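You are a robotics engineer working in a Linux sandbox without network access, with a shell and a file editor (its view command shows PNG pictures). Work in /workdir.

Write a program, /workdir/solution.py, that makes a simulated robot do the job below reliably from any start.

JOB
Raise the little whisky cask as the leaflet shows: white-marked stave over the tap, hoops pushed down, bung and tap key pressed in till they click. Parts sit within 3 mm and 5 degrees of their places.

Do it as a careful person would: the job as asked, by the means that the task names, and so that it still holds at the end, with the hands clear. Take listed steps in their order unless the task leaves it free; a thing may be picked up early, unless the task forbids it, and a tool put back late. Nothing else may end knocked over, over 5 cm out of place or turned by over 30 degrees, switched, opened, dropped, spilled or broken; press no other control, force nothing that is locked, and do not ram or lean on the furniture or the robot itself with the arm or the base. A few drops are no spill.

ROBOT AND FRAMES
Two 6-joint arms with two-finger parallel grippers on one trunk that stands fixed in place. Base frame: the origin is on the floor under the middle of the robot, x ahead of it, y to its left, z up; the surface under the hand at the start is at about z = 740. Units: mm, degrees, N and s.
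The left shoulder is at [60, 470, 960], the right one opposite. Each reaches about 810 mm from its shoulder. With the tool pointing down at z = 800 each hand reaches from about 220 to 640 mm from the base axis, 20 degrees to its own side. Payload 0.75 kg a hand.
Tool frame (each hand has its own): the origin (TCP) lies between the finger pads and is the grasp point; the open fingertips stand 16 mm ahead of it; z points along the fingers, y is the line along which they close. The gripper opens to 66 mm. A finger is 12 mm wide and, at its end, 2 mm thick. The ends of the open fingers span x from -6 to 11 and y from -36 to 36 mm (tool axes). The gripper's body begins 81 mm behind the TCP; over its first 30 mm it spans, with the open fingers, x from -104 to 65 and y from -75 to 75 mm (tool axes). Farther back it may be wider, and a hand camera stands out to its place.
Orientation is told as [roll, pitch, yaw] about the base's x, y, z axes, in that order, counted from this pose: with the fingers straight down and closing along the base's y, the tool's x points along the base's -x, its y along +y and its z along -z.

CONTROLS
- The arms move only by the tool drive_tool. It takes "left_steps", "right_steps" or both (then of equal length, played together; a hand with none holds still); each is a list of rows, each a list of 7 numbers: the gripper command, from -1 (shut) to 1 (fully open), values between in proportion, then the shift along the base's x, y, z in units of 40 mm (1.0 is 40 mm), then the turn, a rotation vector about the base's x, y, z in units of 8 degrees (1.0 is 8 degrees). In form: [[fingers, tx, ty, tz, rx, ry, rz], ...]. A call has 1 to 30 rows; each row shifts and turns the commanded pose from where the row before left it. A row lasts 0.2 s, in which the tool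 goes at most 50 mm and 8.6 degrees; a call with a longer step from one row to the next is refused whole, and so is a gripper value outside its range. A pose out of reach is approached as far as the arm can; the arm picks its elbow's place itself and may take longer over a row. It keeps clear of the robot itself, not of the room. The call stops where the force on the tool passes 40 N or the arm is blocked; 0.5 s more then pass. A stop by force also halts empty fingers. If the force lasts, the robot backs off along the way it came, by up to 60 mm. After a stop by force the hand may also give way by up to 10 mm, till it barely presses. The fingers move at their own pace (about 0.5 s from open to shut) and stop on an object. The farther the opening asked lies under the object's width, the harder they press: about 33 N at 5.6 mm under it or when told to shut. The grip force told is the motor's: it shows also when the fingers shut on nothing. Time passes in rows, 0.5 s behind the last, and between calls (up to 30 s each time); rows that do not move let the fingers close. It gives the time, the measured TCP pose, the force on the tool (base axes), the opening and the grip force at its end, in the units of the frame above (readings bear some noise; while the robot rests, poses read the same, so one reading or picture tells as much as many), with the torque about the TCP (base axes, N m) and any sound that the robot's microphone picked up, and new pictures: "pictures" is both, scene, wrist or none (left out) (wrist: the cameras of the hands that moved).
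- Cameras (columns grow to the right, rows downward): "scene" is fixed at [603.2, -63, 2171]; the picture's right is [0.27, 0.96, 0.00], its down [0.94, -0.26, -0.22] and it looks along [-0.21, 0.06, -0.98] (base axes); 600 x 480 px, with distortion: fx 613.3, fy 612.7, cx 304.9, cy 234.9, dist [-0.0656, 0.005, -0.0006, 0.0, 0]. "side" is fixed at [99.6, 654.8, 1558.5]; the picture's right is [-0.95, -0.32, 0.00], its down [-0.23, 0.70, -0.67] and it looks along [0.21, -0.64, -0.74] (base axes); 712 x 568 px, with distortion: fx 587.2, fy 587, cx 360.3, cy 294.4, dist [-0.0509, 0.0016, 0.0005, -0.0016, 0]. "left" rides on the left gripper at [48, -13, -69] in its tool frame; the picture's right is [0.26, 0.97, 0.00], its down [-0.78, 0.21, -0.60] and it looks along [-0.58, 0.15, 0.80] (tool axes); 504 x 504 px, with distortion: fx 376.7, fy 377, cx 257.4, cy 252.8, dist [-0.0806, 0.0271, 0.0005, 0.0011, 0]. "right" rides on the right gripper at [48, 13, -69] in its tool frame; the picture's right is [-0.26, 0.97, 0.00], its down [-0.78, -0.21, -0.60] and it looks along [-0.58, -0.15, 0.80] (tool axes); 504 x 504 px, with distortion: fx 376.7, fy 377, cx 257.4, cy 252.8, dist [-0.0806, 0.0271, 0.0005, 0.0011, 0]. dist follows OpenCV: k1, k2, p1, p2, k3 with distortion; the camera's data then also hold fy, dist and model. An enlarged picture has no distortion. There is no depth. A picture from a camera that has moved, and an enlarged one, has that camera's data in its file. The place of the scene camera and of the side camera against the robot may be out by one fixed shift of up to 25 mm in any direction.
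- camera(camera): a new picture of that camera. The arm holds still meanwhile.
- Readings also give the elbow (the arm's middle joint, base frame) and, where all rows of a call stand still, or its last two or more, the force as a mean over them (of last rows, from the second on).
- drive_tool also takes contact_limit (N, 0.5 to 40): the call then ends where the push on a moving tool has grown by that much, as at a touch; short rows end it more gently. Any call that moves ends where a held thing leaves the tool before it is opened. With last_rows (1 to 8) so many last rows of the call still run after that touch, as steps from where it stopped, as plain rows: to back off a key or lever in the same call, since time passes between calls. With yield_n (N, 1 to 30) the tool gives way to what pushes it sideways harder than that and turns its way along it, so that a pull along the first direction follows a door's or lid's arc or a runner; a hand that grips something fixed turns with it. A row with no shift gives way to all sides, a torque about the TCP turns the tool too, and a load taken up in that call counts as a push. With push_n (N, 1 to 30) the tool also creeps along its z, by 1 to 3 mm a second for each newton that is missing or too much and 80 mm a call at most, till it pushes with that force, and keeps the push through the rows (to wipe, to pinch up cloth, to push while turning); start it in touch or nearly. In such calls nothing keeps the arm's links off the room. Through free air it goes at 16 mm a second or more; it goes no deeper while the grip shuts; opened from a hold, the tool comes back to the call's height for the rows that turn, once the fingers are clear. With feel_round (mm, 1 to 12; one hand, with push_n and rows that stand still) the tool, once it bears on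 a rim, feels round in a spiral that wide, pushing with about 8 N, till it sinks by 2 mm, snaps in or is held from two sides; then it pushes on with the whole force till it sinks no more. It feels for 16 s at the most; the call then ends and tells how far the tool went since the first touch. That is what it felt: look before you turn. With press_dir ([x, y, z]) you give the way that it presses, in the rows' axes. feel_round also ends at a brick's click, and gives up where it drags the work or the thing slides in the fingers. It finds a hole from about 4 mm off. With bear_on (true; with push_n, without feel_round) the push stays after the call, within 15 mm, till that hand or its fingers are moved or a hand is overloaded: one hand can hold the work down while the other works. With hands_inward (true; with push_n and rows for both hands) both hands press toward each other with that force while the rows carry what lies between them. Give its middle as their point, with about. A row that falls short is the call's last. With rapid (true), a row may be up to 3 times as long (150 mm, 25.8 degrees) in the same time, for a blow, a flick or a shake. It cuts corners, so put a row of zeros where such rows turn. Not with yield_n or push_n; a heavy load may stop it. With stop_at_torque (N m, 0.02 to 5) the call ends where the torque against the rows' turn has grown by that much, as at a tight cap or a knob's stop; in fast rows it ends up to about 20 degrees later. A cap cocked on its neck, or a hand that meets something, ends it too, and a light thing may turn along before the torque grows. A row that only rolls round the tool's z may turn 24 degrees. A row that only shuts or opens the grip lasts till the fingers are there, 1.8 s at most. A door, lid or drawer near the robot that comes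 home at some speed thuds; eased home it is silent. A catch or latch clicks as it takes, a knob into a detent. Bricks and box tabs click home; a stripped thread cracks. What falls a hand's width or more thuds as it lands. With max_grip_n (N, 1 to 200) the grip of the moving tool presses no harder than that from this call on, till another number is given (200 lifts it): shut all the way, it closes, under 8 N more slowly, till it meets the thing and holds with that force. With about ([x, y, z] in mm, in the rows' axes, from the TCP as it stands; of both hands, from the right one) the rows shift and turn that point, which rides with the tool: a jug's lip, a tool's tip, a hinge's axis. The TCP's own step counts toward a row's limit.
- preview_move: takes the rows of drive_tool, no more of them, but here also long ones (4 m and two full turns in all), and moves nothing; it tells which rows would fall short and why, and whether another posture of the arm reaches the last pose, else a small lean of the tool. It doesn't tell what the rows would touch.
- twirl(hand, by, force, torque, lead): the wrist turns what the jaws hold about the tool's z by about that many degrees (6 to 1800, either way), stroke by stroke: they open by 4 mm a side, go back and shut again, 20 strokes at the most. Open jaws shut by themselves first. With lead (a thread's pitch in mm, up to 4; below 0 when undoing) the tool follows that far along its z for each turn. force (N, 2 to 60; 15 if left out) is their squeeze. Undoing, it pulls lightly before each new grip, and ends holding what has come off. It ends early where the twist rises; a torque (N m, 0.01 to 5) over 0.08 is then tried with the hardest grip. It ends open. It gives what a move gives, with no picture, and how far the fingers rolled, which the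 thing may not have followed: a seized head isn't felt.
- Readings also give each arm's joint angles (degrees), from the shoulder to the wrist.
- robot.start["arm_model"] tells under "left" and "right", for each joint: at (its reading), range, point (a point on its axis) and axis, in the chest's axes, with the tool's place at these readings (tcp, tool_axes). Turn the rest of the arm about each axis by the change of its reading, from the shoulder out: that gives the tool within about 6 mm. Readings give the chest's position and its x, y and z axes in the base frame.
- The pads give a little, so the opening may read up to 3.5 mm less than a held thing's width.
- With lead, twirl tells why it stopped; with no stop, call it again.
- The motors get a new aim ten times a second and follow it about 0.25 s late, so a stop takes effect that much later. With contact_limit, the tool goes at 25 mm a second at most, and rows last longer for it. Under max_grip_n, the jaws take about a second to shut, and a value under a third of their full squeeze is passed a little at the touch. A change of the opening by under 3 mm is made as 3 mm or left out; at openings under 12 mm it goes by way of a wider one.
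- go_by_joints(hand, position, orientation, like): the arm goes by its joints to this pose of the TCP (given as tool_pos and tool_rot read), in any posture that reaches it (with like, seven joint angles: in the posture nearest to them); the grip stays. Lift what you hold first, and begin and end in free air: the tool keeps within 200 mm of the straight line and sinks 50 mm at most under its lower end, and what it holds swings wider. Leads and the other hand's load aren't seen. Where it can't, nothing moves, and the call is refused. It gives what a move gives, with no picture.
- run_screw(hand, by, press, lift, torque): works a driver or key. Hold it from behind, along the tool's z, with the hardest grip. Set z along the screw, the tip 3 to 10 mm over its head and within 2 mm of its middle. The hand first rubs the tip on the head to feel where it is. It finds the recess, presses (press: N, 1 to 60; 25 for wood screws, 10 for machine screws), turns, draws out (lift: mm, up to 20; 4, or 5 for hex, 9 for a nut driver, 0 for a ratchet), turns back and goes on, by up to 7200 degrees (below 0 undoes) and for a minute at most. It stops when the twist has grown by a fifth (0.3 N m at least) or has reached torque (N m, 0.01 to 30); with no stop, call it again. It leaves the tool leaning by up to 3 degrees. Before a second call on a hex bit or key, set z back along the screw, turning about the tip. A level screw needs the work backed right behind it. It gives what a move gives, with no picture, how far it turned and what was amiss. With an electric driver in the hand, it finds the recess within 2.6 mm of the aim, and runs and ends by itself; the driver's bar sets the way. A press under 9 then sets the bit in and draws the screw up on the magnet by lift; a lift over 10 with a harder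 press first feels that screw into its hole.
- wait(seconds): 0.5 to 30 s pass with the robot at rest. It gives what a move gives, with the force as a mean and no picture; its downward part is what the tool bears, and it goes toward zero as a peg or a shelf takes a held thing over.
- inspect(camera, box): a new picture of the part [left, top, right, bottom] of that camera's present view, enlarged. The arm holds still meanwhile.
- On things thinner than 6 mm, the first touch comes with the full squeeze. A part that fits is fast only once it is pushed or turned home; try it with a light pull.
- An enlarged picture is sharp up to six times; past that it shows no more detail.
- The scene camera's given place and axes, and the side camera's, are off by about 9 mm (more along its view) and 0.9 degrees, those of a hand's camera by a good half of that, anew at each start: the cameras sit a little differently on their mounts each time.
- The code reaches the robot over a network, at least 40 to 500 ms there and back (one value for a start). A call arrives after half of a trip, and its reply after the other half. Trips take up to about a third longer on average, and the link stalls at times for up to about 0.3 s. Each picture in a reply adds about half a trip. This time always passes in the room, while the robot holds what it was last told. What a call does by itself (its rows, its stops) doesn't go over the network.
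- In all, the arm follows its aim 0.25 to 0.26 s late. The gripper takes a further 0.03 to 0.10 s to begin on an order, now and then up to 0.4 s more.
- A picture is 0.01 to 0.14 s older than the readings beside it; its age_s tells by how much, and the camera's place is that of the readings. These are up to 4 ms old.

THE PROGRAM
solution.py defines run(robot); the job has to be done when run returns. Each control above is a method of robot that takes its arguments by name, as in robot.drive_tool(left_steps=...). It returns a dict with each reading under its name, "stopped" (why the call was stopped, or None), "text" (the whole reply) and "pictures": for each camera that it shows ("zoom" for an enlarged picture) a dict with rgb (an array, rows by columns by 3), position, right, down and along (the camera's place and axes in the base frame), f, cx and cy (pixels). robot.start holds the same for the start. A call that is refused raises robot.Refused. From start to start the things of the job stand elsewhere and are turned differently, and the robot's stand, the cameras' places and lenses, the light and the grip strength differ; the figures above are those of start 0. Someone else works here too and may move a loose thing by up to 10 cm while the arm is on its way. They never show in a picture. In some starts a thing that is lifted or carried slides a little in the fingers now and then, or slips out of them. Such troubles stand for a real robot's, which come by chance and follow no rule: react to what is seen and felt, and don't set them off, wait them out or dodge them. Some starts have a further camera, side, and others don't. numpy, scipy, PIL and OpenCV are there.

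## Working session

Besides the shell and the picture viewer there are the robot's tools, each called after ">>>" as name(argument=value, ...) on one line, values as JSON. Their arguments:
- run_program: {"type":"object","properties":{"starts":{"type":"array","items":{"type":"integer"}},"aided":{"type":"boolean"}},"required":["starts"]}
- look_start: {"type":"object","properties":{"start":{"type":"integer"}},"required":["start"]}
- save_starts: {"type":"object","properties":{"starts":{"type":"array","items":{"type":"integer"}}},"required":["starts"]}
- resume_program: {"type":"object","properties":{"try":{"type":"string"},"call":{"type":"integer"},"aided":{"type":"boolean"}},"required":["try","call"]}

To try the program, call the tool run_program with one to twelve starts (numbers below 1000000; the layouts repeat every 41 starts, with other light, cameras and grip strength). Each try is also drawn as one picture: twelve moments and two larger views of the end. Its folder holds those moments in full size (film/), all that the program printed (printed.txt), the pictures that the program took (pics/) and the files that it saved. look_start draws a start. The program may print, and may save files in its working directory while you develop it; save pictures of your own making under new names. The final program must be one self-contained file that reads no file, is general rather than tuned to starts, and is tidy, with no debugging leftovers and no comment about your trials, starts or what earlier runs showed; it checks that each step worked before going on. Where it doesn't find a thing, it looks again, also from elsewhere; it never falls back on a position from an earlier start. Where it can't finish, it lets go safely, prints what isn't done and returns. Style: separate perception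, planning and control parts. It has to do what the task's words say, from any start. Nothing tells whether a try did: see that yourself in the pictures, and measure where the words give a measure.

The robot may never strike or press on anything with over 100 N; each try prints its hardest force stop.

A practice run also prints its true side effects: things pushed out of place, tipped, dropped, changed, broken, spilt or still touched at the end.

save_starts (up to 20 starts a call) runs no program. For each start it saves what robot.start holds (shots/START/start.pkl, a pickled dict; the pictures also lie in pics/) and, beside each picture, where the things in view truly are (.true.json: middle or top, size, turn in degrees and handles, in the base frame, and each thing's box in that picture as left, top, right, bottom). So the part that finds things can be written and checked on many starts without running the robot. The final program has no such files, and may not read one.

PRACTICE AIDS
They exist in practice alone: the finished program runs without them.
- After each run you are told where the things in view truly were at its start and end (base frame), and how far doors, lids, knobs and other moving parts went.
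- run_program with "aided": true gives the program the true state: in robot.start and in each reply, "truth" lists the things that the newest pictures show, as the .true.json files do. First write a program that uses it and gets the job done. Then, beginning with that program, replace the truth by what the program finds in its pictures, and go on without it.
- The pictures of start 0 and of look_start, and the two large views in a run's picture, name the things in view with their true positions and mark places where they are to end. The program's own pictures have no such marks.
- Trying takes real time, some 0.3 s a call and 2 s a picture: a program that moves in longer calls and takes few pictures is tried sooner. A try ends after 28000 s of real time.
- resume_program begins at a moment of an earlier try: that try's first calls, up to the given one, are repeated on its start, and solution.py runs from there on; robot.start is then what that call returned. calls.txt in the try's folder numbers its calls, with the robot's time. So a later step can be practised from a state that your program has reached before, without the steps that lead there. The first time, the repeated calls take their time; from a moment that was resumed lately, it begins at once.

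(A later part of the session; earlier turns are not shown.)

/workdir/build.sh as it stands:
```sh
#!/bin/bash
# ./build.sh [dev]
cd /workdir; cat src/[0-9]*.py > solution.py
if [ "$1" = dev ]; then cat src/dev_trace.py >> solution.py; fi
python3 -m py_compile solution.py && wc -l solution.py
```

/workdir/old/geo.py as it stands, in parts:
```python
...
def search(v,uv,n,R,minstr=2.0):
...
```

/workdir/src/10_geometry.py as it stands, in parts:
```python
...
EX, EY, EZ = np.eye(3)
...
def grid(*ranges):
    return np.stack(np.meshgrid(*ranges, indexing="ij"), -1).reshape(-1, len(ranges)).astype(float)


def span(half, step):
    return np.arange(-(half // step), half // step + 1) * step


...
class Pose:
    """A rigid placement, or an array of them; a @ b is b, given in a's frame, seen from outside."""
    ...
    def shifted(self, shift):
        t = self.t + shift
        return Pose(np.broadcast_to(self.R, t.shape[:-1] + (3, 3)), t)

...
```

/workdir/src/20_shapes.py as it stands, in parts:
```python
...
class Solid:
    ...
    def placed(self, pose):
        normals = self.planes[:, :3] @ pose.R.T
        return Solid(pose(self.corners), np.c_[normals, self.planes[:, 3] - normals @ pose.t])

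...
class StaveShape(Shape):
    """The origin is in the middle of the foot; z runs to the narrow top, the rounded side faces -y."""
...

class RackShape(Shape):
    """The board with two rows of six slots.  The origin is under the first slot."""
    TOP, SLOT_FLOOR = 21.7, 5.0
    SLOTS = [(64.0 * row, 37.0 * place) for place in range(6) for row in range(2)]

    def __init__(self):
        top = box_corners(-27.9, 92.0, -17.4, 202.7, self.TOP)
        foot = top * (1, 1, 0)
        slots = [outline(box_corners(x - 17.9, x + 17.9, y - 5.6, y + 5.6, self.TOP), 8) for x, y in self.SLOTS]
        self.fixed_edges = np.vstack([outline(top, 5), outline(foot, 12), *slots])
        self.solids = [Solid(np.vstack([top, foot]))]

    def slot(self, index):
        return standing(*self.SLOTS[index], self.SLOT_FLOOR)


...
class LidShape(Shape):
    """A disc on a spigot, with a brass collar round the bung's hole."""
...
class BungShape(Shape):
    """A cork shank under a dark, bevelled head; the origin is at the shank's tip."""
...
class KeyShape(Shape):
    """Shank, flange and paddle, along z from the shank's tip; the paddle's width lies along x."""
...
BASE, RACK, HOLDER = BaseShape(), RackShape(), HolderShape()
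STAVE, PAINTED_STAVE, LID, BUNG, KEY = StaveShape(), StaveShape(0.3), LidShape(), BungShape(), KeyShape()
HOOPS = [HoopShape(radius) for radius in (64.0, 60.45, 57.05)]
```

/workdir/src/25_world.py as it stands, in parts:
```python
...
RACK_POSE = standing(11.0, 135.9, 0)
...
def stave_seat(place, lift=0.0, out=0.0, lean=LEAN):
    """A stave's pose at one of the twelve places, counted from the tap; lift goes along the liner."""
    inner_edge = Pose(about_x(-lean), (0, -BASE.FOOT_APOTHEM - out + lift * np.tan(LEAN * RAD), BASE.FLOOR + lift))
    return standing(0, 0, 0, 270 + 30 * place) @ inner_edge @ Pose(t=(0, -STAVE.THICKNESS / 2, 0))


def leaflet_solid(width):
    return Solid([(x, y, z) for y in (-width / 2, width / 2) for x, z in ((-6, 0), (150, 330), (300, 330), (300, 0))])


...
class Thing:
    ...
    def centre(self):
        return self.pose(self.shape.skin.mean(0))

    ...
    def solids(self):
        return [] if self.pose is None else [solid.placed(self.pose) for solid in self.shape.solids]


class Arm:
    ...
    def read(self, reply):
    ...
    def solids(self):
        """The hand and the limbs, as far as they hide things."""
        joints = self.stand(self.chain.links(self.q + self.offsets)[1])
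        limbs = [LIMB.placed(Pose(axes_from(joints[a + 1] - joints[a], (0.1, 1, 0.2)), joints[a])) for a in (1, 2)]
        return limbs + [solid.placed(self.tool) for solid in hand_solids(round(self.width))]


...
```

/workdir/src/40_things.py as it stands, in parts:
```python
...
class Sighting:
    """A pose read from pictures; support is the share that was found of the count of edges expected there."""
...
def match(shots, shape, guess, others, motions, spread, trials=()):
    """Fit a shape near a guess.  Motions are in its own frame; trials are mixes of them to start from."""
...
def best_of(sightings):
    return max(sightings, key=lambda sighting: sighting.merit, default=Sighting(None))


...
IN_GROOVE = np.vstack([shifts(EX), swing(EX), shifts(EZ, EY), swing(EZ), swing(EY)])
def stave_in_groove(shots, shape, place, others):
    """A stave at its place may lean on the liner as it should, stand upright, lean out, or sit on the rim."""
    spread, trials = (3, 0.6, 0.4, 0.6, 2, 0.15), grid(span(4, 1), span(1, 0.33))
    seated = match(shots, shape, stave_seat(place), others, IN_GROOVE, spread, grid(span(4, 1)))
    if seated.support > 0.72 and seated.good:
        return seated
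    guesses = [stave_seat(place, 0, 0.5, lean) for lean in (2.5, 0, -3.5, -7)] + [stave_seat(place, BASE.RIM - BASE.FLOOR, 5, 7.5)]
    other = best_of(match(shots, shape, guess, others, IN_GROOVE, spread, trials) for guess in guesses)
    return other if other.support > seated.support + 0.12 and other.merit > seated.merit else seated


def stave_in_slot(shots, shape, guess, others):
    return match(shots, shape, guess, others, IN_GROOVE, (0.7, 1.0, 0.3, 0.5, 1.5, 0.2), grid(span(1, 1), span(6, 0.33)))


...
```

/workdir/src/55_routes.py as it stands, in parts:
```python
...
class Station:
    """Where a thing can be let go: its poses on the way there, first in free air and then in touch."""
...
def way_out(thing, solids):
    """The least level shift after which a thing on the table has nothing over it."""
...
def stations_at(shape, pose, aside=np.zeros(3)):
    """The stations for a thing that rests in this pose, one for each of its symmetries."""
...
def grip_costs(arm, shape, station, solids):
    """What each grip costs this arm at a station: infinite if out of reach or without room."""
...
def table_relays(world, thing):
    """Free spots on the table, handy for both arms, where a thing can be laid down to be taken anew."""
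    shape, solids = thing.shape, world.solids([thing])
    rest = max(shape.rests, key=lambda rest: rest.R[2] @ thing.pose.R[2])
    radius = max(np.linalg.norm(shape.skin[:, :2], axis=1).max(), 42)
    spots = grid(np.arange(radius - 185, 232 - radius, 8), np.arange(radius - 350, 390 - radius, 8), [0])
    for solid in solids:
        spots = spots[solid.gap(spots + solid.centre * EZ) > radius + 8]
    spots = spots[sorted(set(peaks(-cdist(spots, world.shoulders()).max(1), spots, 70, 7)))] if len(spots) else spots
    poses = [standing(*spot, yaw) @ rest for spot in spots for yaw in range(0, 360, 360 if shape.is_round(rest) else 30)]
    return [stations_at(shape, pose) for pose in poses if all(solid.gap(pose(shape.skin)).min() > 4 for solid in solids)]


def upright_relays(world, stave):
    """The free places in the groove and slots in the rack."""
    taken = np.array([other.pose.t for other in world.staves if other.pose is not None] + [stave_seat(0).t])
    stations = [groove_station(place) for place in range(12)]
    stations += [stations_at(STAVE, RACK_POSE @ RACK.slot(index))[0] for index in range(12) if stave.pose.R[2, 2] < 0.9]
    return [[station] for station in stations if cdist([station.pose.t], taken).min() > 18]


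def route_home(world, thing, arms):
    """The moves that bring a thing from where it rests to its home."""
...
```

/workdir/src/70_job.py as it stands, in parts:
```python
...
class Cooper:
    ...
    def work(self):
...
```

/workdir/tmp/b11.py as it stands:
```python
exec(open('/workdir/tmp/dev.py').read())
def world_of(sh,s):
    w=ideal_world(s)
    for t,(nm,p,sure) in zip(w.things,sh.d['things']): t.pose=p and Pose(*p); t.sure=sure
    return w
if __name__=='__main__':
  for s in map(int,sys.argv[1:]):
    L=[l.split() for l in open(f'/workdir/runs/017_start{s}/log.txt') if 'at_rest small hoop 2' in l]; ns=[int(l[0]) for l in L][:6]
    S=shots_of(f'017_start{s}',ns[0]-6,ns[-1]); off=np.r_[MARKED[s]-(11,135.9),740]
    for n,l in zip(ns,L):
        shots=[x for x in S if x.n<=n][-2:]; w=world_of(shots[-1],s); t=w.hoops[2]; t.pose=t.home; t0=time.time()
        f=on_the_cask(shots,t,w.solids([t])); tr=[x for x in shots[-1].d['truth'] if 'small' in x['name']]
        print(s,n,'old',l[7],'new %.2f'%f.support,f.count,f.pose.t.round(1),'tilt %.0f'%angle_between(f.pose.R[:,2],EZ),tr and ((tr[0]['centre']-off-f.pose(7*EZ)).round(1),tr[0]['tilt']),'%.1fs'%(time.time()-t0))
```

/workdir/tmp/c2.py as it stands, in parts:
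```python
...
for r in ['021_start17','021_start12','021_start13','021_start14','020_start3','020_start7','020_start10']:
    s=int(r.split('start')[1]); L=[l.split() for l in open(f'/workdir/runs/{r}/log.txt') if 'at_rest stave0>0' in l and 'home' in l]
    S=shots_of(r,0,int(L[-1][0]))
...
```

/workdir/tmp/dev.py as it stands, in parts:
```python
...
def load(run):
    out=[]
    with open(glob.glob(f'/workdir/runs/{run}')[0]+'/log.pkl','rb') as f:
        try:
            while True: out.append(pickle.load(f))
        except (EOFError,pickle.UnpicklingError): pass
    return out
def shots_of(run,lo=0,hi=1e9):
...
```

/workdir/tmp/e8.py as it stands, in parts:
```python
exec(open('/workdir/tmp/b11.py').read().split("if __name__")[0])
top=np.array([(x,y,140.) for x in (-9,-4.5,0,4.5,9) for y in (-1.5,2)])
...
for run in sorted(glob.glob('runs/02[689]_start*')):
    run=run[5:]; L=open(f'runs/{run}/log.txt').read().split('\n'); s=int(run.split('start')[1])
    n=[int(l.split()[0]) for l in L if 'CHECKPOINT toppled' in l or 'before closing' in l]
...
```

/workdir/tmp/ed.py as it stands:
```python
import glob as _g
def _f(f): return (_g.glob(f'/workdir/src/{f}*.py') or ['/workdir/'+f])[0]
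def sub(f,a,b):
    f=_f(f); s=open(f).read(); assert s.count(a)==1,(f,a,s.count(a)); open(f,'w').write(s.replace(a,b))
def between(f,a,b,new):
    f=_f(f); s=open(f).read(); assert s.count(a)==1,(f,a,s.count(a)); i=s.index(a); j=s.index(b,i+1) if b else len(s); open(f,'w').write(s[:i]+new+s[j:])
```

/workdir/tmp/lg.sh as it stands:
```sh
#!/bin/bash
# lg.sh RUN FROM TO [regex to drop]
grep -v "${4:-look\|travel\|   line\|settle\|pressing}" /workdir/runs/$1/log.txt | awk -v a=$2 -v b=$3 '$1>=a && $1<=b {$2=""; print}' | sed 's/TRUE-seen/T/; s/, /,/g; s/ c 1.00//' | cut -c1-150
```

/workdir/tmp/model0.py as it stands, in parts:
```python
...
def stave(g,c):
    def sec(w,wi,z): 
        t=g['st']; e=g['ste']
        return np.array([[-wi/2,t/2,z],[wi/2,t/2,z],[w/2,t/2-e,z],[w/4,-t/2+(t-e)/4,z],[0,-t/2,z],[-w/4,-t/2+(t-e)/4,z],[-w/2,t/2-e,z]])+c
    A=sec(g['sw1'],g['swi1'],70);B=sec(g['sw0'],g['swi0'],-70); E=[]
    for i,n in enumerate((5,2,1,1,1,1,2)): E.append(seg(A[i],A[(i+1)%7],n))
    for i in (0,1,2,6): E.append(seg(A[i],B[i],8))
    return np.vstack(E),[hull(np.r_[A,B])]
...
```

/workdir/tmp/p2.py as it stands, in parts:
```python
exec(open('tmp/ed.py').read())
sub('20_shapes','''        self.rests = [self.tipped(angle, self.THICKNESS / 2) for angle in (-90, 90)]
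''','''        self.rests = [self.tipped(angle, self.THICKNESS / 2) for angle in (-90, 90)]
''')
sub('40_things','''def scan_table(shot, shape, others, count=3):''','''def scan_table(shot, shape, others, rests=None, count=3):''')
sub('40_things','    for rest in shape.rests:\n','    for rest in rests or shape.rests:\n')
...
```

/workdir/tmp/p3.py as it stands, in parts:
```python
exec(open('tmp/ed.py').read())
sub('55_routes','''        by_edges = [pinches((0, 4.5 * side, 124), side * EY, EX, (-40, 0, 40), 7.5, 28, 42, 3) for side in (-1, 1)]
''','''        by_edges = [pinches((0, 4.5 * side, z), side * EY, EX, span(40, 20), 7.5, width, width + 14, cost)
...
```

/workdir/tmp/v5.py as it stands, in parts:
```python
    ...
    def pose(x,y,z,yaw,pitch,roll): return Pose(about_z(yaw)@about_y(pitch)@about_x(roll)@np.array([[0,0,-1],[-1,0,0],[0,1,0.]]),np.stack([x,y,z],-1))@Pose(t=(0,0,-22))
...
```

View /workdir/tmp/a.png

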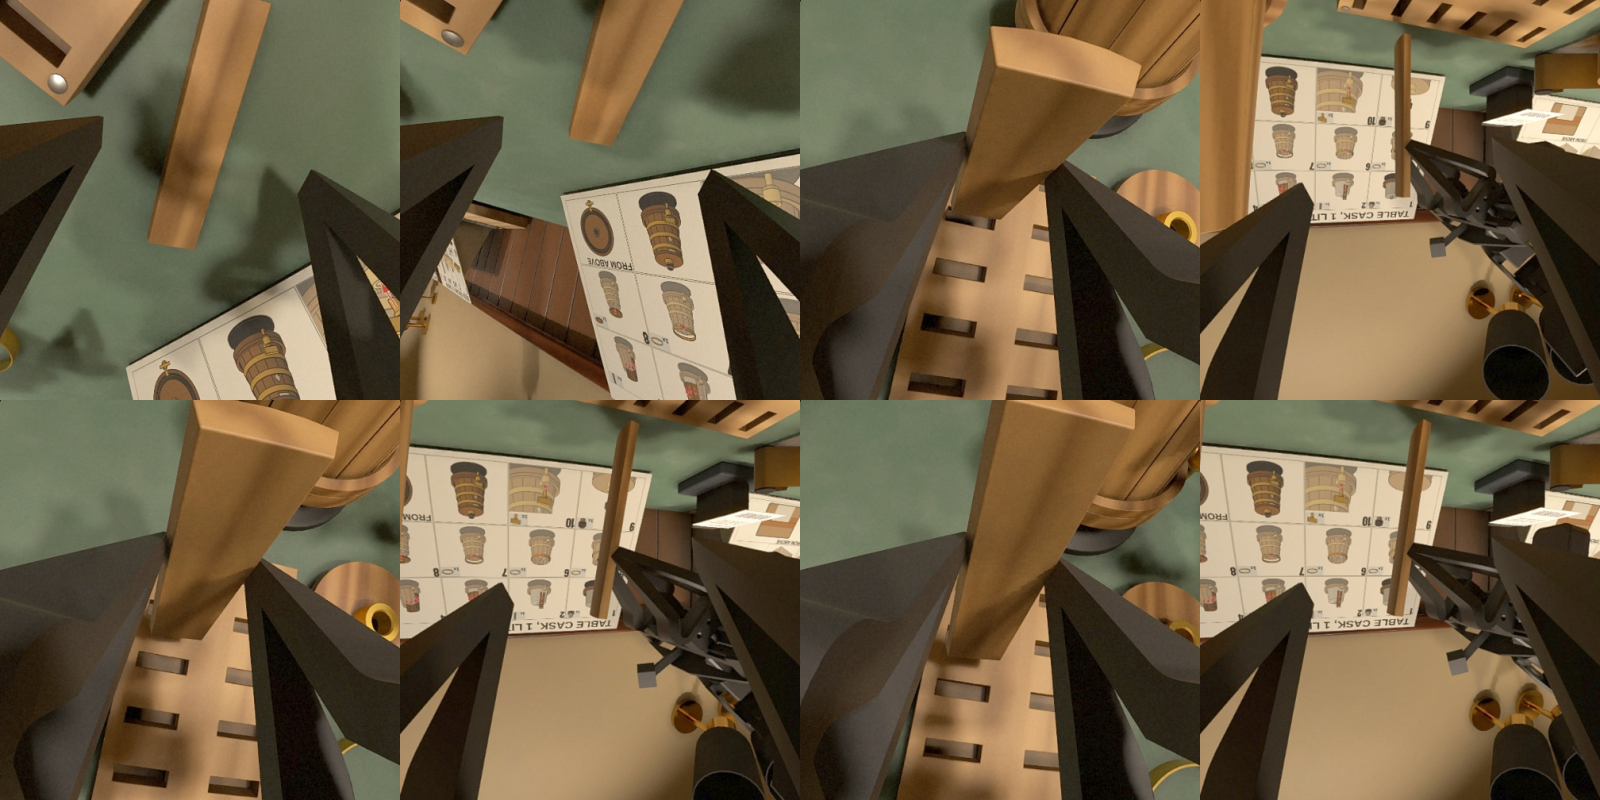

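```bash
cd /workdir && cat > tmp/p4.py <<'E'
exec(open('tmp/ed.py').read())
sub('20_shapes','''class RackShape(Shape):''','''class StaveTopShape(StaveShape):
    """The long edges of a stave's top: those that its neighbours cannot feign."""

    def edges(self, eye):
        return self.fixed_edges[(self.fixed_edges[:, 2] > self.LENGTH - 0.1) & (np.abs(self.fixed_edges[:, 3]) > 0.8)]


class RackShape(Shape):''')
sub('20_shapes','''STAVE, PAINTED_STAVE, LID, BUNG, KEY = StaveShape(), StaveShape(0.3), LidShape(), BungShape(), KeyShape()
''','''STAVE, PAINTED_STAVE, STAVE_TOP = StaveShape(), StaveShape(0.3), StaveTopShape()
LID, BUNG, KEY = LidShape(), BungShape(), KeyShape()
''')
between('40_things','    seated = match(shots, shape, stave_seat(place)','def stave_in_slot','''    found = match(shots, shape, stave_seat(place), others, IN_GROOVE, spread, grid(span(4, 1)))
    if found.support > 0.72 and found.good:
        return found
    guesses = [stave_seat(place, 0, 0.5, lean) for lean in (2.5, 0, -3.5, -7)] + [stave_seat(place, BASE.RIM - BASE.FLOOR, 5, 7.5)]
    other = best_of(match(shots, shape, guess, others, IN_GROOVE, spread, trials) for guess in guesses)
    if other.support > found.support + 0.12 and other.merit > found.merit:
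        found = other
    return Sighting(found.pose, found.support, found.count, match(shots, STAVE_TOP, found.pose, others, IN_GROOVE, [0.2] * 6).support)


''')
sub('55_routes','''    stations += [stations_at(STAVE, RACK_POSE @ RACK.slot(index))[0] for index in range(12) if stave.pose.R[2, 2] < 0.9]
''','''    slots = [RACK_POSE @ RACK.slot(index) for index in range(12) if stave.on_table]
    stations += [Station([slot.shifted(height * EZ) for height in (45, 20)], [slot.shifted(11 * EZ), slot]) for slot in slots]
''')
E
python3 tmp/p4.py; cat > tmp/e10.py <<'E'
exec(open('/workdir/tmp/b11.py').read().split("if __name__")[0])
import re
for run in sorted(glob.glob('runs/02[4689]_start*')):
    run=run[5:]; L=open(f'runs/{run}/log.txt').read().split('\n'); s=int(run.split('start')[1])
    top=[(int(l.split()[0]),l.split()[3]) for l in L if 'TOPPLED' in l]+[(372,'stave5>6'),(372,'stave8>7')]*(s==54)
    C=[l.split() for l in L if 'at_rest stave' in l and re.search(r'home\[-?\d\.',l) and float(l.split()[6])<=.72]
    if not C: continue
    S=shots_of(run,int(C[0][0])-6,int(C[-1][0])); res=[]
    for c in C:
        n=int(c[0]); shots=[x for x in S if x.n<=n][-int(c[4]):]; w=world_of(shots[-1],s); k,pl=c[3][5:].split('>'); t=w.staves[int(k)]
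        f=stave_in_groove(shots,PAINTED_STAVE if k=='0' else STAVE,int(pl),w.solids([t])); gone=any(n>a and c[3]==b for a,b in top)
        if f.support>.45 or not gone: res.append(f"{'G' if gone else 'p'}{c[4]}:{c[6][1:]}/{f.support:.2f}/{f.contrast:.2f}{'+' if f.good else '-'}".replace('0.','.'))
    print(s,*res)
E
timeout 580 python3 tmp/e10.py
```

```text
40 p1:.72/.62/.93- p2:.71/.73/1.00+
44 p1:.66/.68/.53- p1:.67/.67/.73- p2:.69/.64/1.00+ p2:.70/.74/1.00+
45 p1:.70/.70/.47- p1:.48/.48/.64-
46 p1:.68/.67/.40- p1:.60/.60/.67- p1:.71/.71/.67- p1:.48/.52/.21- p1:.58/.63/.69-
47 p1:.64/.66/.40- p1:.71/.71/.86+ p1:.71/.73/1.00+
49 p1:.65/.65/.64- p1:.53/.60/.54- p1:.69/.69/.73- p2:.69/.70/.73+
50 p1:.68/.56/.47-
52 p1:.50/.53/.47- p1:.66/.72/1.00+
53 p1:.72/.72/.80+ p1:.65/.65/.67- p1:.60/.60/.60- p1:.71/.79/1.00+
58 p1:.61/.61/.73- p1:.71/.67/.60- p1:.58/.47/.57-
54 p1:.69/.69/.73- p1:.65/.65/.67- p1:.71/.67/.67- p1:.58/.65/.73- p1:.70/.81/1.00+ p1:.72/.72/.64- p1:.68/.68/.73- G2:.55/.56/.48-
55 p1:.68/.71/.47- p1:.68/.68/.87+ p1:.71/.71/.67-
56 p1:.64/.67/.67-
57 p1:.71/.71/.53-
59 p1:.72/.72/.53+ p1:.66/.69/.60-
60 p1:.56/1.00/1.00+
64 p1:.50/.53/.40-
80 p1:.72/.74/1.00+ p2:.62/.62/.89+
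85 p1:.39/.41/.57- p1:.67/.73/1.00+ p1:.65/.65/.47-
99 p1:.68/.68/.64- p1:.71/.65/.67- p1:.61/.56/.64- p1:.65/.65/.64- p1:.42/.90/1.00+ p2:.72/.86/1.00+
65 p1:.35/.50/.71- p1:.65/.73/1.00+
67 p1:.49/.47/.53- p1:.69/.75/1.00+
103 p1:.66/.71/.60- p1:.71/.64/.60- p1:.67/.60/.93-
42 p1:.65/.62/.69- p1:.62/.64/.64- p2:.64/.63/.66- G2:.49/.45/.38- G2:.53/.54/.37- p2:.67/.73/1.00+ p2:.71/.71/.67-
61 p1:.72/.57/.86- p1:.68/.72/1.00+ G2:.42/.45/.18- p2:.71/.78/1.00+
63 p1:.65/.65/.60- p2:.62/.65/.89+ G2:.52/.46/.29- G2:.58/.54/.20- G2:.57/.54/.38- G2:.54/.56/.40- G2:.54/.56/.23-
68 p1:.53/.67/.71- p2:.68/.67/.71- G2:.52/.49/.54- G2:.49/.47/.29- p2:.71/.86/1.00+
70 p1:.72/.83/1.00+ p1:.68/.74/1.00+
84 p1:.47/.56/.47- p1:.52/.67/.73- G2:.51/.49/.45-
95 p2:.67/.97/1.00+
```

```bash
cd /workdir && cat > tmp/p5.py <<'E'
exec(open('tmp/ed.py').read())
sub('40_things','''    return Sighting(found.pose, found.support, found.count, match(shots, STAVE_TOP, found.pose, others, IN_GROOVE, [0.2] * 6).support)
''','''    top = match(shots, STAVE_TOP, found.pose, others, IN_GROOVE, [0.2] * 6)
    return Sighting(found.pose, found.support, found.count, min(top.support / 0.7, 1))
''')
E
python3 tmp/p5.py; cat > tmp/e11.py <<'E'
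exec(open('/workdir/tmp/b11.py').read().split("if __name__")[0])
REAL=pickle.load(open('/workdir/tmp/real.pkl','rb'))
def case(s):
    run=f'029_start{s}'; L=open(f'runs/{run}/log.txt').read().split('\n'); k,pl=[l.split()[3][5:].split('>') for l in L if 'TOPPLED' in l][0]
    n=int([l for l in L if 'FOUND stave' in l][-1].split()[0]); sh=shots_of(run,n+1,n+8)[0]; w=world_of(sh,s); t=w.staves[int(k)]; t.home=stave_seat(int(pl))
    w.leaflet=leaflet_solid(455).placed(Pose(*REAL[s%41][1])); return w,t
if __name__=='__main__':
  for s in (42,84,61,68,95,63):
    w,t=case(s); t0=time.time(); m=route_home(w,t,w.arms); sol=w.solids([t]); R=table_relays(w,t)
    ups=[np.any([np.isfinite(grip_costs(a,STAVE,r[0],sol)) for r in upright_relays(w,t)],0) for a in w.arms]
    print(s,t.centre.round(0),t.pose.R[:2,2].round(1),t.pose.R[2,1].round(),[(x.arm.hand[0],x.end.pose.t.round(0).tolist()) for x in m],sorted({tuple(r[0].pose(70*EZ)[:2].round(-1).astype(int).tolist()) for r in R}),len(R),
      'start',[int(np.isfinite(grip_costs(a,STAVE,stations_at(STAVE,t.pose,way_out(t,sol))[0],sol)).sum()) for a in w.arms],'up',[np.flatnonzero(u[-60:]).tolist() for u in ups],'%.0fs'%(time.time()-t0))
E
timeout 500 python3 tmp/e11.py | sed 's/, /,/g; s/\.0//g'
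```

```text
42 [  49. -121.    5.] [-0.5 -0.9] 1 [] [(120,-50),(140,20),(160,160),(170,80)] 29 start [0,7] up [[0,1,2,3,10,11,12,13,20,21,36,37,38,39,46,47,48,49,58,59],[]] 2s
84 [-147.  -54.    5.] [ 0.1 -1. ] 1 [('r',[-143,-178,4]),('l',[11,136,5]),('l',[-0,-61,63])] [(-140,-110),(-140,-40),(-140,40),(110,-70),(130,0),(160,70)] 38 start [0,11] up [[0,1,2,3,10,11,12,13,20,21,36,37,38,39,46,47,48,49,58,59],[]] 2s
61 [-125.  -74.    5.] [-0.2  1. ] 1 [] [(-120,-60),(120,-50),(140,20),(160,160),(170,80)] 27 start [0,0] up [[0,1,2,3,10,11,12,13,20,21,36,37,38,39,46,47,48,49,58,59],[]] 2s
68 [  66. -142.    5.] [-0. -1.] 1 [] [(-140,-60),(-140,40),(50,-190),(60,-120),(130,-90),(140,-20)] 38 start [0,16] up [[0,1,2,3,5,10,11,12,13,15,20,21,36,37,38,39,46,47,48,49,58,59],[]] 2s
95 [  37. -189.    5.] [-0.2 -1. ] 1 [] [(-140,-40),(-140,40),(0,-130),(110,-80),(130,0),(180,-90)] 26 start [0,2] up [[0,1,2,3,10,11,20,21,36,37,38,39,46,47,48,49,58,59],[]] 1s
63 [-139.  -31.    5.] [-0.2 -1. ] 1 [('r',[-143,-34,4]),('l',[75,247,5]),('l',[-31,-53,63])] [(-140,-40),(-140,40),(130,0),(160,70),(160,140),(180,-40)] 49 start [2,2] up [[0,1,2,3,10,11,12,13,20,21,36,37,38,39,46,47,48,49,58,59],[]] 2s
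```

```bash
cd /workdir && cat > tmp/p6.py <<'E'
exec(open('tmp/ed.py').read())
sub('55_routes','''    radius = max(np.linalg.norm(shape.skin[:, :2], axis=1).max(), 42)
''','''    radius, apart, count = (20, 35, 36) if shape is STAVE else (max(np.linalg.norm(shape.skin[:, :2], axis=1).max(), 42), 70, 7)
''')
sub('55_routes','spots, 70, 7)))]','spots, apart, count)))]')
E
python3 tmp/p6.py; sed -i "s/,sorted({tuple(r\[0\].*for r in R}),len(R)/,len(R)/; s/'up',\[np.flatnonzero(u\[-60:\]).tolist() for u in ups\],//" tmp/e11.py; timeout 500 python3 tmp/e11.py | sed 's/, /,/g; s/\.0//g'
```

```text
42 [  49. -121.    5.] [-0.5 -0.9] 1 [('r',[70,-263,4]),('r',[139,-112,4]),('l',[75,173,5]),('l',[31,-53,63])] 117 start [0,7] 3s
84 [-147.  -54.    5.] [ 0.1 -1. ] 1 [('r',[-133,-296,4]),('l',[75,173,5]),('l',[-0,-61,63])] 124 start [0,11] 3s
61 [-125.  -74.    5.] [-0.2  1. ] 1 [] 77 start [0,0] 3s
68 [  66. -142.    5.] [-0. -1.] 1 [('r',[-133,68,4]),('l',[75,136,5]),('l',[-0,-61,63])] 158 start [0,16] 4s
95 [  37. -189.    5.] [-0.2 -1. ] 1 [] 142 start [0,2] 4s
63 [-139.  -31.    5.] [-0.2 -1. ] 1 [('r',[19,-84,4]),('r',[-125,-56,4]),('l',[75,136,5]),('l',[-31,-53,63])] 140 start [2,2] 3s
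```

```bash
cd /workdir && mv src/dev_extra.py tmp/dev_extra_topple.py && cat > src/dev_extra.py <<'E'
def dev_work(job):
    job.to_do = list(job.to_do[:1]); job.work()
E
./build.sh dev
```

```text
2729 solution.py
```

>>> resume_program(try="029_start68", call=344)

```text
start 68: the program ran to its end; ended at 875 s after 101 calls; force stops 0; side effects: none; picture: runs/030_start68/film.png
truly, at the start (base frame, mm): marked tap stave middle [411.0, 230.0, 815.0], turned 0.0 degrees; oak stave middle [475.0, 415.0, 815.0], turned 0.0 degrees; oak stave middle [475.0, 378.0, 815.0], turned 0.0 degrees; oak stave middle [475.0, 341.0, 815.0], turned 0.0 degrees; oak stave middle [475.0, 304.0, 815.0], turned 0.0 degrees; oak stave middle [475.0, 267.0, 815.0], turned 0.0 degrees; oak stave middle [475.0, 230.0, 815.0], turned 0.0 degrees; oak stave middle [411.0, 415.0, 815.0], turned 0.0 degrees; oak stave middle [411.0, 378.0, 815.0], turned 0.0 degrees; oak stave middle [411.0, 341.0, 815.0], turned 0.0 degrees; oak stave middle [411.0, 304.0, 815.0], turned 0.0 degrees; oak stave middle [411.0, 267.0, 815.0], turned 0.0 degrees; large hoop middle [327.0, -75.0, 747.0], turned 87.0 degrees; medium hoop middle [551.0, -166.0, 747.0], turned -69.0 degrees; small hoop middle [302.0, 405.0, 747.0], turned 97.0 degrees; cask lid middle [292.0, 233.0, 757.0], turned 90.0 degrees
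truly, at the end (base frame, mm): marked tap stave middle [344.0, 96.0, 872.0], turned -90.0 degrees; oak stave middle [373.0, 143.0, 872.0], turned -150.0 degrees; oak stave middle [400.0, 150.0, 872.0], turned -180.0 degrees; oak stave middle [449.0, 67.0, 872.0], turned 60.0 degrees; oak stave middle [456.0, 94.0, 872.0], turned 90.0 degrees; oak stave middle [448.0, 123.0, 872.0], turned 120.0 degrees; oak stave middle [427.0, 143.0, 872.0], turned 150.0 degrees; oak stave middle [352.0, 123.0, 872.0], turned -120.0 degrees; oak stave middle [429.0, 47.0, 872.0], turned 31.0 degrees; oak stave middle [351.0, 69.0, 872.0], turned -60.0 degrees; oak stave middle [371.0, 47.0, 872.0], turned -31.0 degrees; oak stave middle [398.0, 39.0, 872.0], turned 1.0 degrees; large hoop middle [327.0, -75.0, 747.0], turned 87.0 degrees; medium hoop middle [551.0, -166.0, 747.0], turned -69.0 degrees; small hoop middle [302.0, 405.0, 747.0], turned 97.0 degrees; cask lid middle [292.0, 233.0, 757.0], turned 90.0 degrees
calls 101 sim 874.8 real 208
```

>>> resume_program(try="029_start42", call=360)

```text
start 42: the program ran to its end; ended at 1048 s after 162 calls; force stops 0; side effects: none; picture: runs/031_start42/film.png
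truly, at the start (base frame, mm): marked tap stave middle [361.0, 181.0, 815.0], turned 0.0 degrees; oak stave middle [425.0, 366.0, 815.0], turned 0.0 degrees; oak stave middle [425.0, 329.0, 815.0], turned 0.0 degrees; oak stave middle [425.0, 292.0, 815.0], turned 0.0 degrees; oak stave middle [425.0, 255.0, 815.0], turned 0.0 degrees; oak stave middle [425.0, 218.0, 815.0], turned 0.0 degrees; oak stave middle [425.0, 181.0, 815.0], turned 0.0 degrees; oak stave middle [361.0, 366.0, 815.0], turned 0.0 degrees; oak stave middle [361.0, 329.0, 815.0], turned 0.0 degrees; oak stave middle [361.0, 292.0, 815.0], turned 0.0 degrees; oak stave middle [361.0, 255.0, 815.0], turned 0.0 degrees; oak stave middle [361.0, 218.0, 815.0], turned 0.0 degrees; large hoop middle [255.0, -120.0, 747.0], turned 90.0 degrees; medium hoop middle [488.0, -135.0, 747.0], turned -76.0 degrees; small hoop middle [249.0, 362.0, 747.0], turned 82.0 degrees; cask lid middle [232.0, 185.0, 757.0], turned 89.0 degrees
truly, at the end (base frame, mm): marked tap stave middle [295.0, 44.0, 872.0], turned -90.0 degrees; oak stave middle [301.0, 72.0, 872.0], turned -120.0 degrees; oak stave middle [322.0, 93.0, 872.0], turned -150.0 degrees; oak stave middle [406.0, 45.0, 872.0], turned 90.0 degrees; oak stave middle [398.0, 72.0, 872.0], turned 120.0 degrees; oak stave middle [379.0, 93.0, 872.0], turned 150.0 degrees; oak stave middle [349.0, 101.0, 872.0], turned -180.0 degrees; oak stave middle [399.0, 18.0, 872.0], turned 60.0 degrees; oak stave middle [323.0, -4.0, 872.0], turned -29.0 degrees; oak stave middle [378.0, -3.0, 872.0], turned 30.0 degrees; oak stave middle [350.0, -10.0, 872.0], turned 0.0 degrees; oak stave middle [303.0, 17.0, 872.0], turned -60.0 degrees; large hoop middle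 [255.0, -120.0, 747.0], turned 90.0 degrees; medium hoop middle [488.0, -135.0, 747.0], turned -76.0 degrees; small hoop middle [249.0, 362.0, 747.0], turned 82.0 degrees; cask lid middle [232.0, 185.0, 757.0], turned 89.0 degrees
Trying again: the fingers do not get round the stave
calls 162 sim 1048.3 real 354
```

```bash
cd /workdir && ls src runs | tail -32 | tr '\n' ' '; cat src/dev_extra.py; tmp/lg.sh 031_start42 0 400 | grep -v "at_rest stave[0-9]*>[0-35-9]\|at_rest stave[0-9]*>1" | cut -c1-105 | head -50
```

```text
028_start68 028_start69 028_start70 028_start84 028_start95 029_start103 029_start42 029_start61 029_start63 029_start68 029_start70 029_start84 029_start95 030_start68 031_start42  src: 10_geometry.py 20_shapes.py 25_world.py 30_pictures.py 35_calibration.py 40_things.py 50_paths.py 55_routes.py 57_views.py 60_servo.py 65_hands.py 67_lookout.py 70_job.py dev_extra.py dev_trace.py def dev_work(job):
    job.to_do = list(job.to_do[:1]); job.work()
0  RESTORED /workdir/runs/029_start42/ck_279_469_1150_383_-76_903.pkl
4  at_rest stave6>4 2 sup 0.28 n 36 c 0.48 BAD home[1.2,0.2,-0.1,-0.4,0.0,-0.2]
8  at_rest stave6>4 2 sup 0.30 n 56 c 0.37 BAD home[-4.3,-0.0,0.1,0.2,-0.0,-0.0]
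14  at_rest stave6>4 2 sup 0.51 n 77 c 0.81 BAD home[0.9,-4.7,9.7,-2.8,-0.0,-0.7]
14  SEARCH ['stave6>4']
20  FOUND stave6>4 [85.3,-61.1,4.5] yaw -31 tilt 90
25  at_rest stave6>4 2 sup 0.79 n 119 c 0.86 [85.5,-61.0,4.6] yaw -31 tilt 90
26  TAKE right stave6>4 grip 365 slant 0 [85.5,-61.0,4.6] yaw -31 tilt 90
28  at_rest stave6>4 1 sup 0.67 n 75 c 0.91 [85.4,-61.2,4.6] yaw -31 tilt 90
32  shut 26.6
38  in_fingers 2 sup 0.63 n 125 [-0.5,0.4,-1.5,0.4,0.3,0.1]
42  lowered True [-0.3,-0.4,-0.7,0.1,0.0,0.0]
46  at_rest stave6>4 1 sup 0.67 n 75 [69.6,-263.1,3.9] yaw -150 tilt 90
48  TAKE right stave6>4 grip 370 slant 40 [69.6,-263.1,3.9] yaw -150 tilt 90
51  at_rest stave6>4 1 sup 0.91 n 35 [69.3,-262.0,4.0] yaw -150 tilt 90
55  MISHAP the fingers do not get round the stave
61  at_rest stave6>4 2 sup 0.38 n 142 c 0.53 BAD [76.9,-258.9,3.9] yaw -151 tilt 90
65  at_rest stave6>4 2 sup 0.45 n 104 c 0.55 BAD [77.2,-258.2,3.8] yaw -151 tilt 90
69  at_rest stave6>4 2 sup 0.12 n 120 c -0.01 BAD [145.0,-116.5,4.5] yaw -179 tilt 90
74  at_rest stave6>4 2 sup 0.15 n 116 c -0.00 BAD [147.2,-109.6,4.5] yaw -169 tilt 90
74  SEARCH ['stave6>4']
78  FOUND stave6>4 [64.3,-233.6,4.5] yaw -151 tilt 90
80  TAKE right stave6>4 grip 371 slant 40 [64.3,-233.6,4.5] yaw -151 tilt 90
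82  at_rest stave6>4 1 sup 0.85 n 67 [64.7,-233.4,4.6] yaw -151 tilt 90
91  shut 27.4
96  in_fingers 2 sup 0.57 n 94 [-0.6,-2.0,0.8,-0.6,0.5,-0.5]
99  lowered True [0.6,0.6,-0.9,0.2,0.0,-0.3]
103  at_rest stave6>4 1 sup 0.60 n 67 c 0.88 [137.6,-112.5,3.6] yaw 178 tilt 90
105  TAKE left stave6>4 grip 369 slant 40 [137.6,-112.5,3.6] yaw 178 tilt 90
107  at_rest stave6>4 1 sup 0.69 n 65 c 0.98 [138.2,-112.5,3.7] yaw 178 tilt 90
116  shut 26.3
123  in_fingers 2 sup 0.65 n 88 [-0.1,1.6,1.6,0.2,0.1,-0.2]
129  lowered True [-0.4,-2.2,1.1,-0.5,0.1,0.2]
133  at_rest stave6>4 1 sup 0.69 n 52 [74.7,170.8,6.1] yaw -1 tilt 1
133  TAKE left stave6>4 grip 14 slant 30 [74.7,170.8,6.1] yaw -1 tilt 1
135  at_rest stave6>4 1 sup 0.64 n 28 [74.4,170.7,6.0] yaw -2 tilt 0
138  shut 7.8
146  in_fingers 2 sup 0.98 n 50 [0.2,0.9,-0.7,0.6,-0.3,-0.0]
151  lowered True [-0.6,-0.0,0.1,-0.0,0.0,-0.1]
155  at_rest stave6>4 1 sup 1.00 n 17 home[-0.3,0.0,-0.1,-0.1,0.0,-0.3]
159  at_rest stave6>4 2 sup 0.97 n 36 home[-0.3,0.1,-0.1,-0.1,-0.0,-0.3]
```

>>> resume_program(try="029_start103", call=582)

```text
start 103: the program ran to its end; ended at 1847 s after 244 calls; force stops 1, the hardest at 40 N; side effects: none; picture: runs/032_start103/film.png
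truly, at the start (base frame, mm): marked tap stave middle [461.0, 80.0, 815.0], turned 0.0 degrees; oak stave middle [525.0, 265.0, 815.0], turned 0.0 degrees; oak stave middle [525.0, 228.0, 815.0], turned 0.0 degrees; oak stave middle [525.0, 191.0, 815.0], turned 0.0 degrees; oak stave middle [525.0, 154.0, 815.0], turned 0.0 degrees; oak stave middle [525.0, 117.0, 815.0], turned 0.0 degrees; oak stave middle [525.0, 80.0, 815.0], turned 0.0 degrees; oak stave middle [461.0, 265.0, 815.0], turned 0.0 degrees; oak stave middle [461.0, 228.0, 815.0], turned 0.0 degrees; oak stave middle [461.0, 191.0, 815.0], turned 0.0 degrees; oak stave middle [461.0, 154.0, 815.0], turned 0.0 degrees; oak stave middle [461.0, 117.0, 815.0], turned 0.0 degrees; large hoop middle [373.0, -225.0, 747.0], turned -90.0 degrees; medium hoop middle [578.0, -239.0, 747.0], turned 101.0 degrees; small hoop middle [325.0, 241.0, 747.0], turned 87.0 degrees; cask lid middle [360.0, 99.0, 757.0], turned 91.0 degrees
truly, at the end (base frame, mm): marked tap stave middle [400.0, -119.0, 835.0], turned -97.0 degrees; oak stave middle [450.0, 17.0, 872.0], turned -180.0 degrees; oak stave middle [450.0, -129.0, 872.0], turned 0.0 degrees; oak stave middle [420.0, -9.0, 872.0], turned -149.0 degrees; oak stave middle [325.0, 29.0, 753.0], turned -136.0 degrees; oak stave middle [300.0, 36.0, 744.0], turned -124.0 degrees; oak stave middle [429.0, -155.0, 801.0], turned 88.0 degrees; oak stave middle [486.0, 6.0, 872.0], turned 150.0 degrees; oak stave middle [509.0, -24.0, 872.0], turned 118.0 degrees; oak stave middle [498.0, -84.0, 872.0], turned 60.0 degrees; oak stave middle [481.0, -109.0, 872.0], turned 30.0 degrees; oak stave middle [506.0, -57.0, 872.0], turned 90.0 degrees; large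 hoop middle [373.0, -225.0, 747.0], turned -90.0 degrees; medium hoop middle [578.0, -239.0, 747.0], turned 101.0 degrees; small hoop middle [325.0, 241.0, 747.0], turned 87.0 degrees; cask lid middle [360.0, 99.0, 757.0], turned 91.0 degrees
Trying again: stopped in row 2 (right hand): the force on the tool passed its limit at 40 N (the readings are from after the stop); the commanded pose is now the measured one
Stopped, as the stave was not found. Not done: closing the ring.
calls 244 sim 1846.6 real 544
```

```bash
cd /workdir && ls && ls src tmp | head -100 && wc -l src/*
```

```text
__pycache__
build.sh
old
pics
runs
shots
solution.py
src
start0
tmp
src:
10_geometry.py
20_shapes.py
25_world.py
30_pictures.py
35_calibration.py
40_things.py
50_paths.py
55_routes.py
57_views.py
60_servo.py
65_hands.py
67_lookout.py
70_job.py
dev_extra.py
dev_trace.py

tmp:
a.png
b.png
b1.py
b10.py
b11.py
b12.py
b13.py
b2.py
b3.py
b4.py
b5.py
b6.py
b7.py
b8.py
b9.py
ba.py
ba2.py
ba3.py
c.png
c1.pkl
c1.py
c10.py
c11.py
c12.py
c13.py
c14.py
c15.py
c16.py
c2.py
c3.py
c4.py
c5.py
c6.py
c7.py
c8.py
c9.py
ck_test.py
d1.py
d10.py
d11.py
d2.py
d3.py
d4.py
d5.py
d6.py
d7.out
d7.py
d7a.out
d7b.out
d8.py
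d9.py
dev.py
dev_extra_topple.py
e1.py
e10.py
e11.py
e2.py
e3.py
e4.py
e5.py
e6.py
e7.py
e8.py
e9.py
ed.py
f1.py
f2.py
f3.py
f4.py
f5.py
fing.pkl
g.pkl
g1.py
g2.pkl
grid.py
k1.py
k2.py
k3.py
k4.py
k5.py
k6.py
k7.py
   210 src/10_geometry.py
   301 src/20_shapes.py
   190 src/25_world.py
   311 src/30_pictures.py
   115 src/35_calibration.py
   237 src/40_things.py
    97 src/50_paths.py
   291 src/55_routes.py
   111 src/57_views.py
   151 src/60_servo.py
   247 src/65_hands.py
   155 src/67_lookout.py
   190 src/70_job.py
     2 src/dev_extra.py
   123 src/dev_trace.py
  2731 total
```

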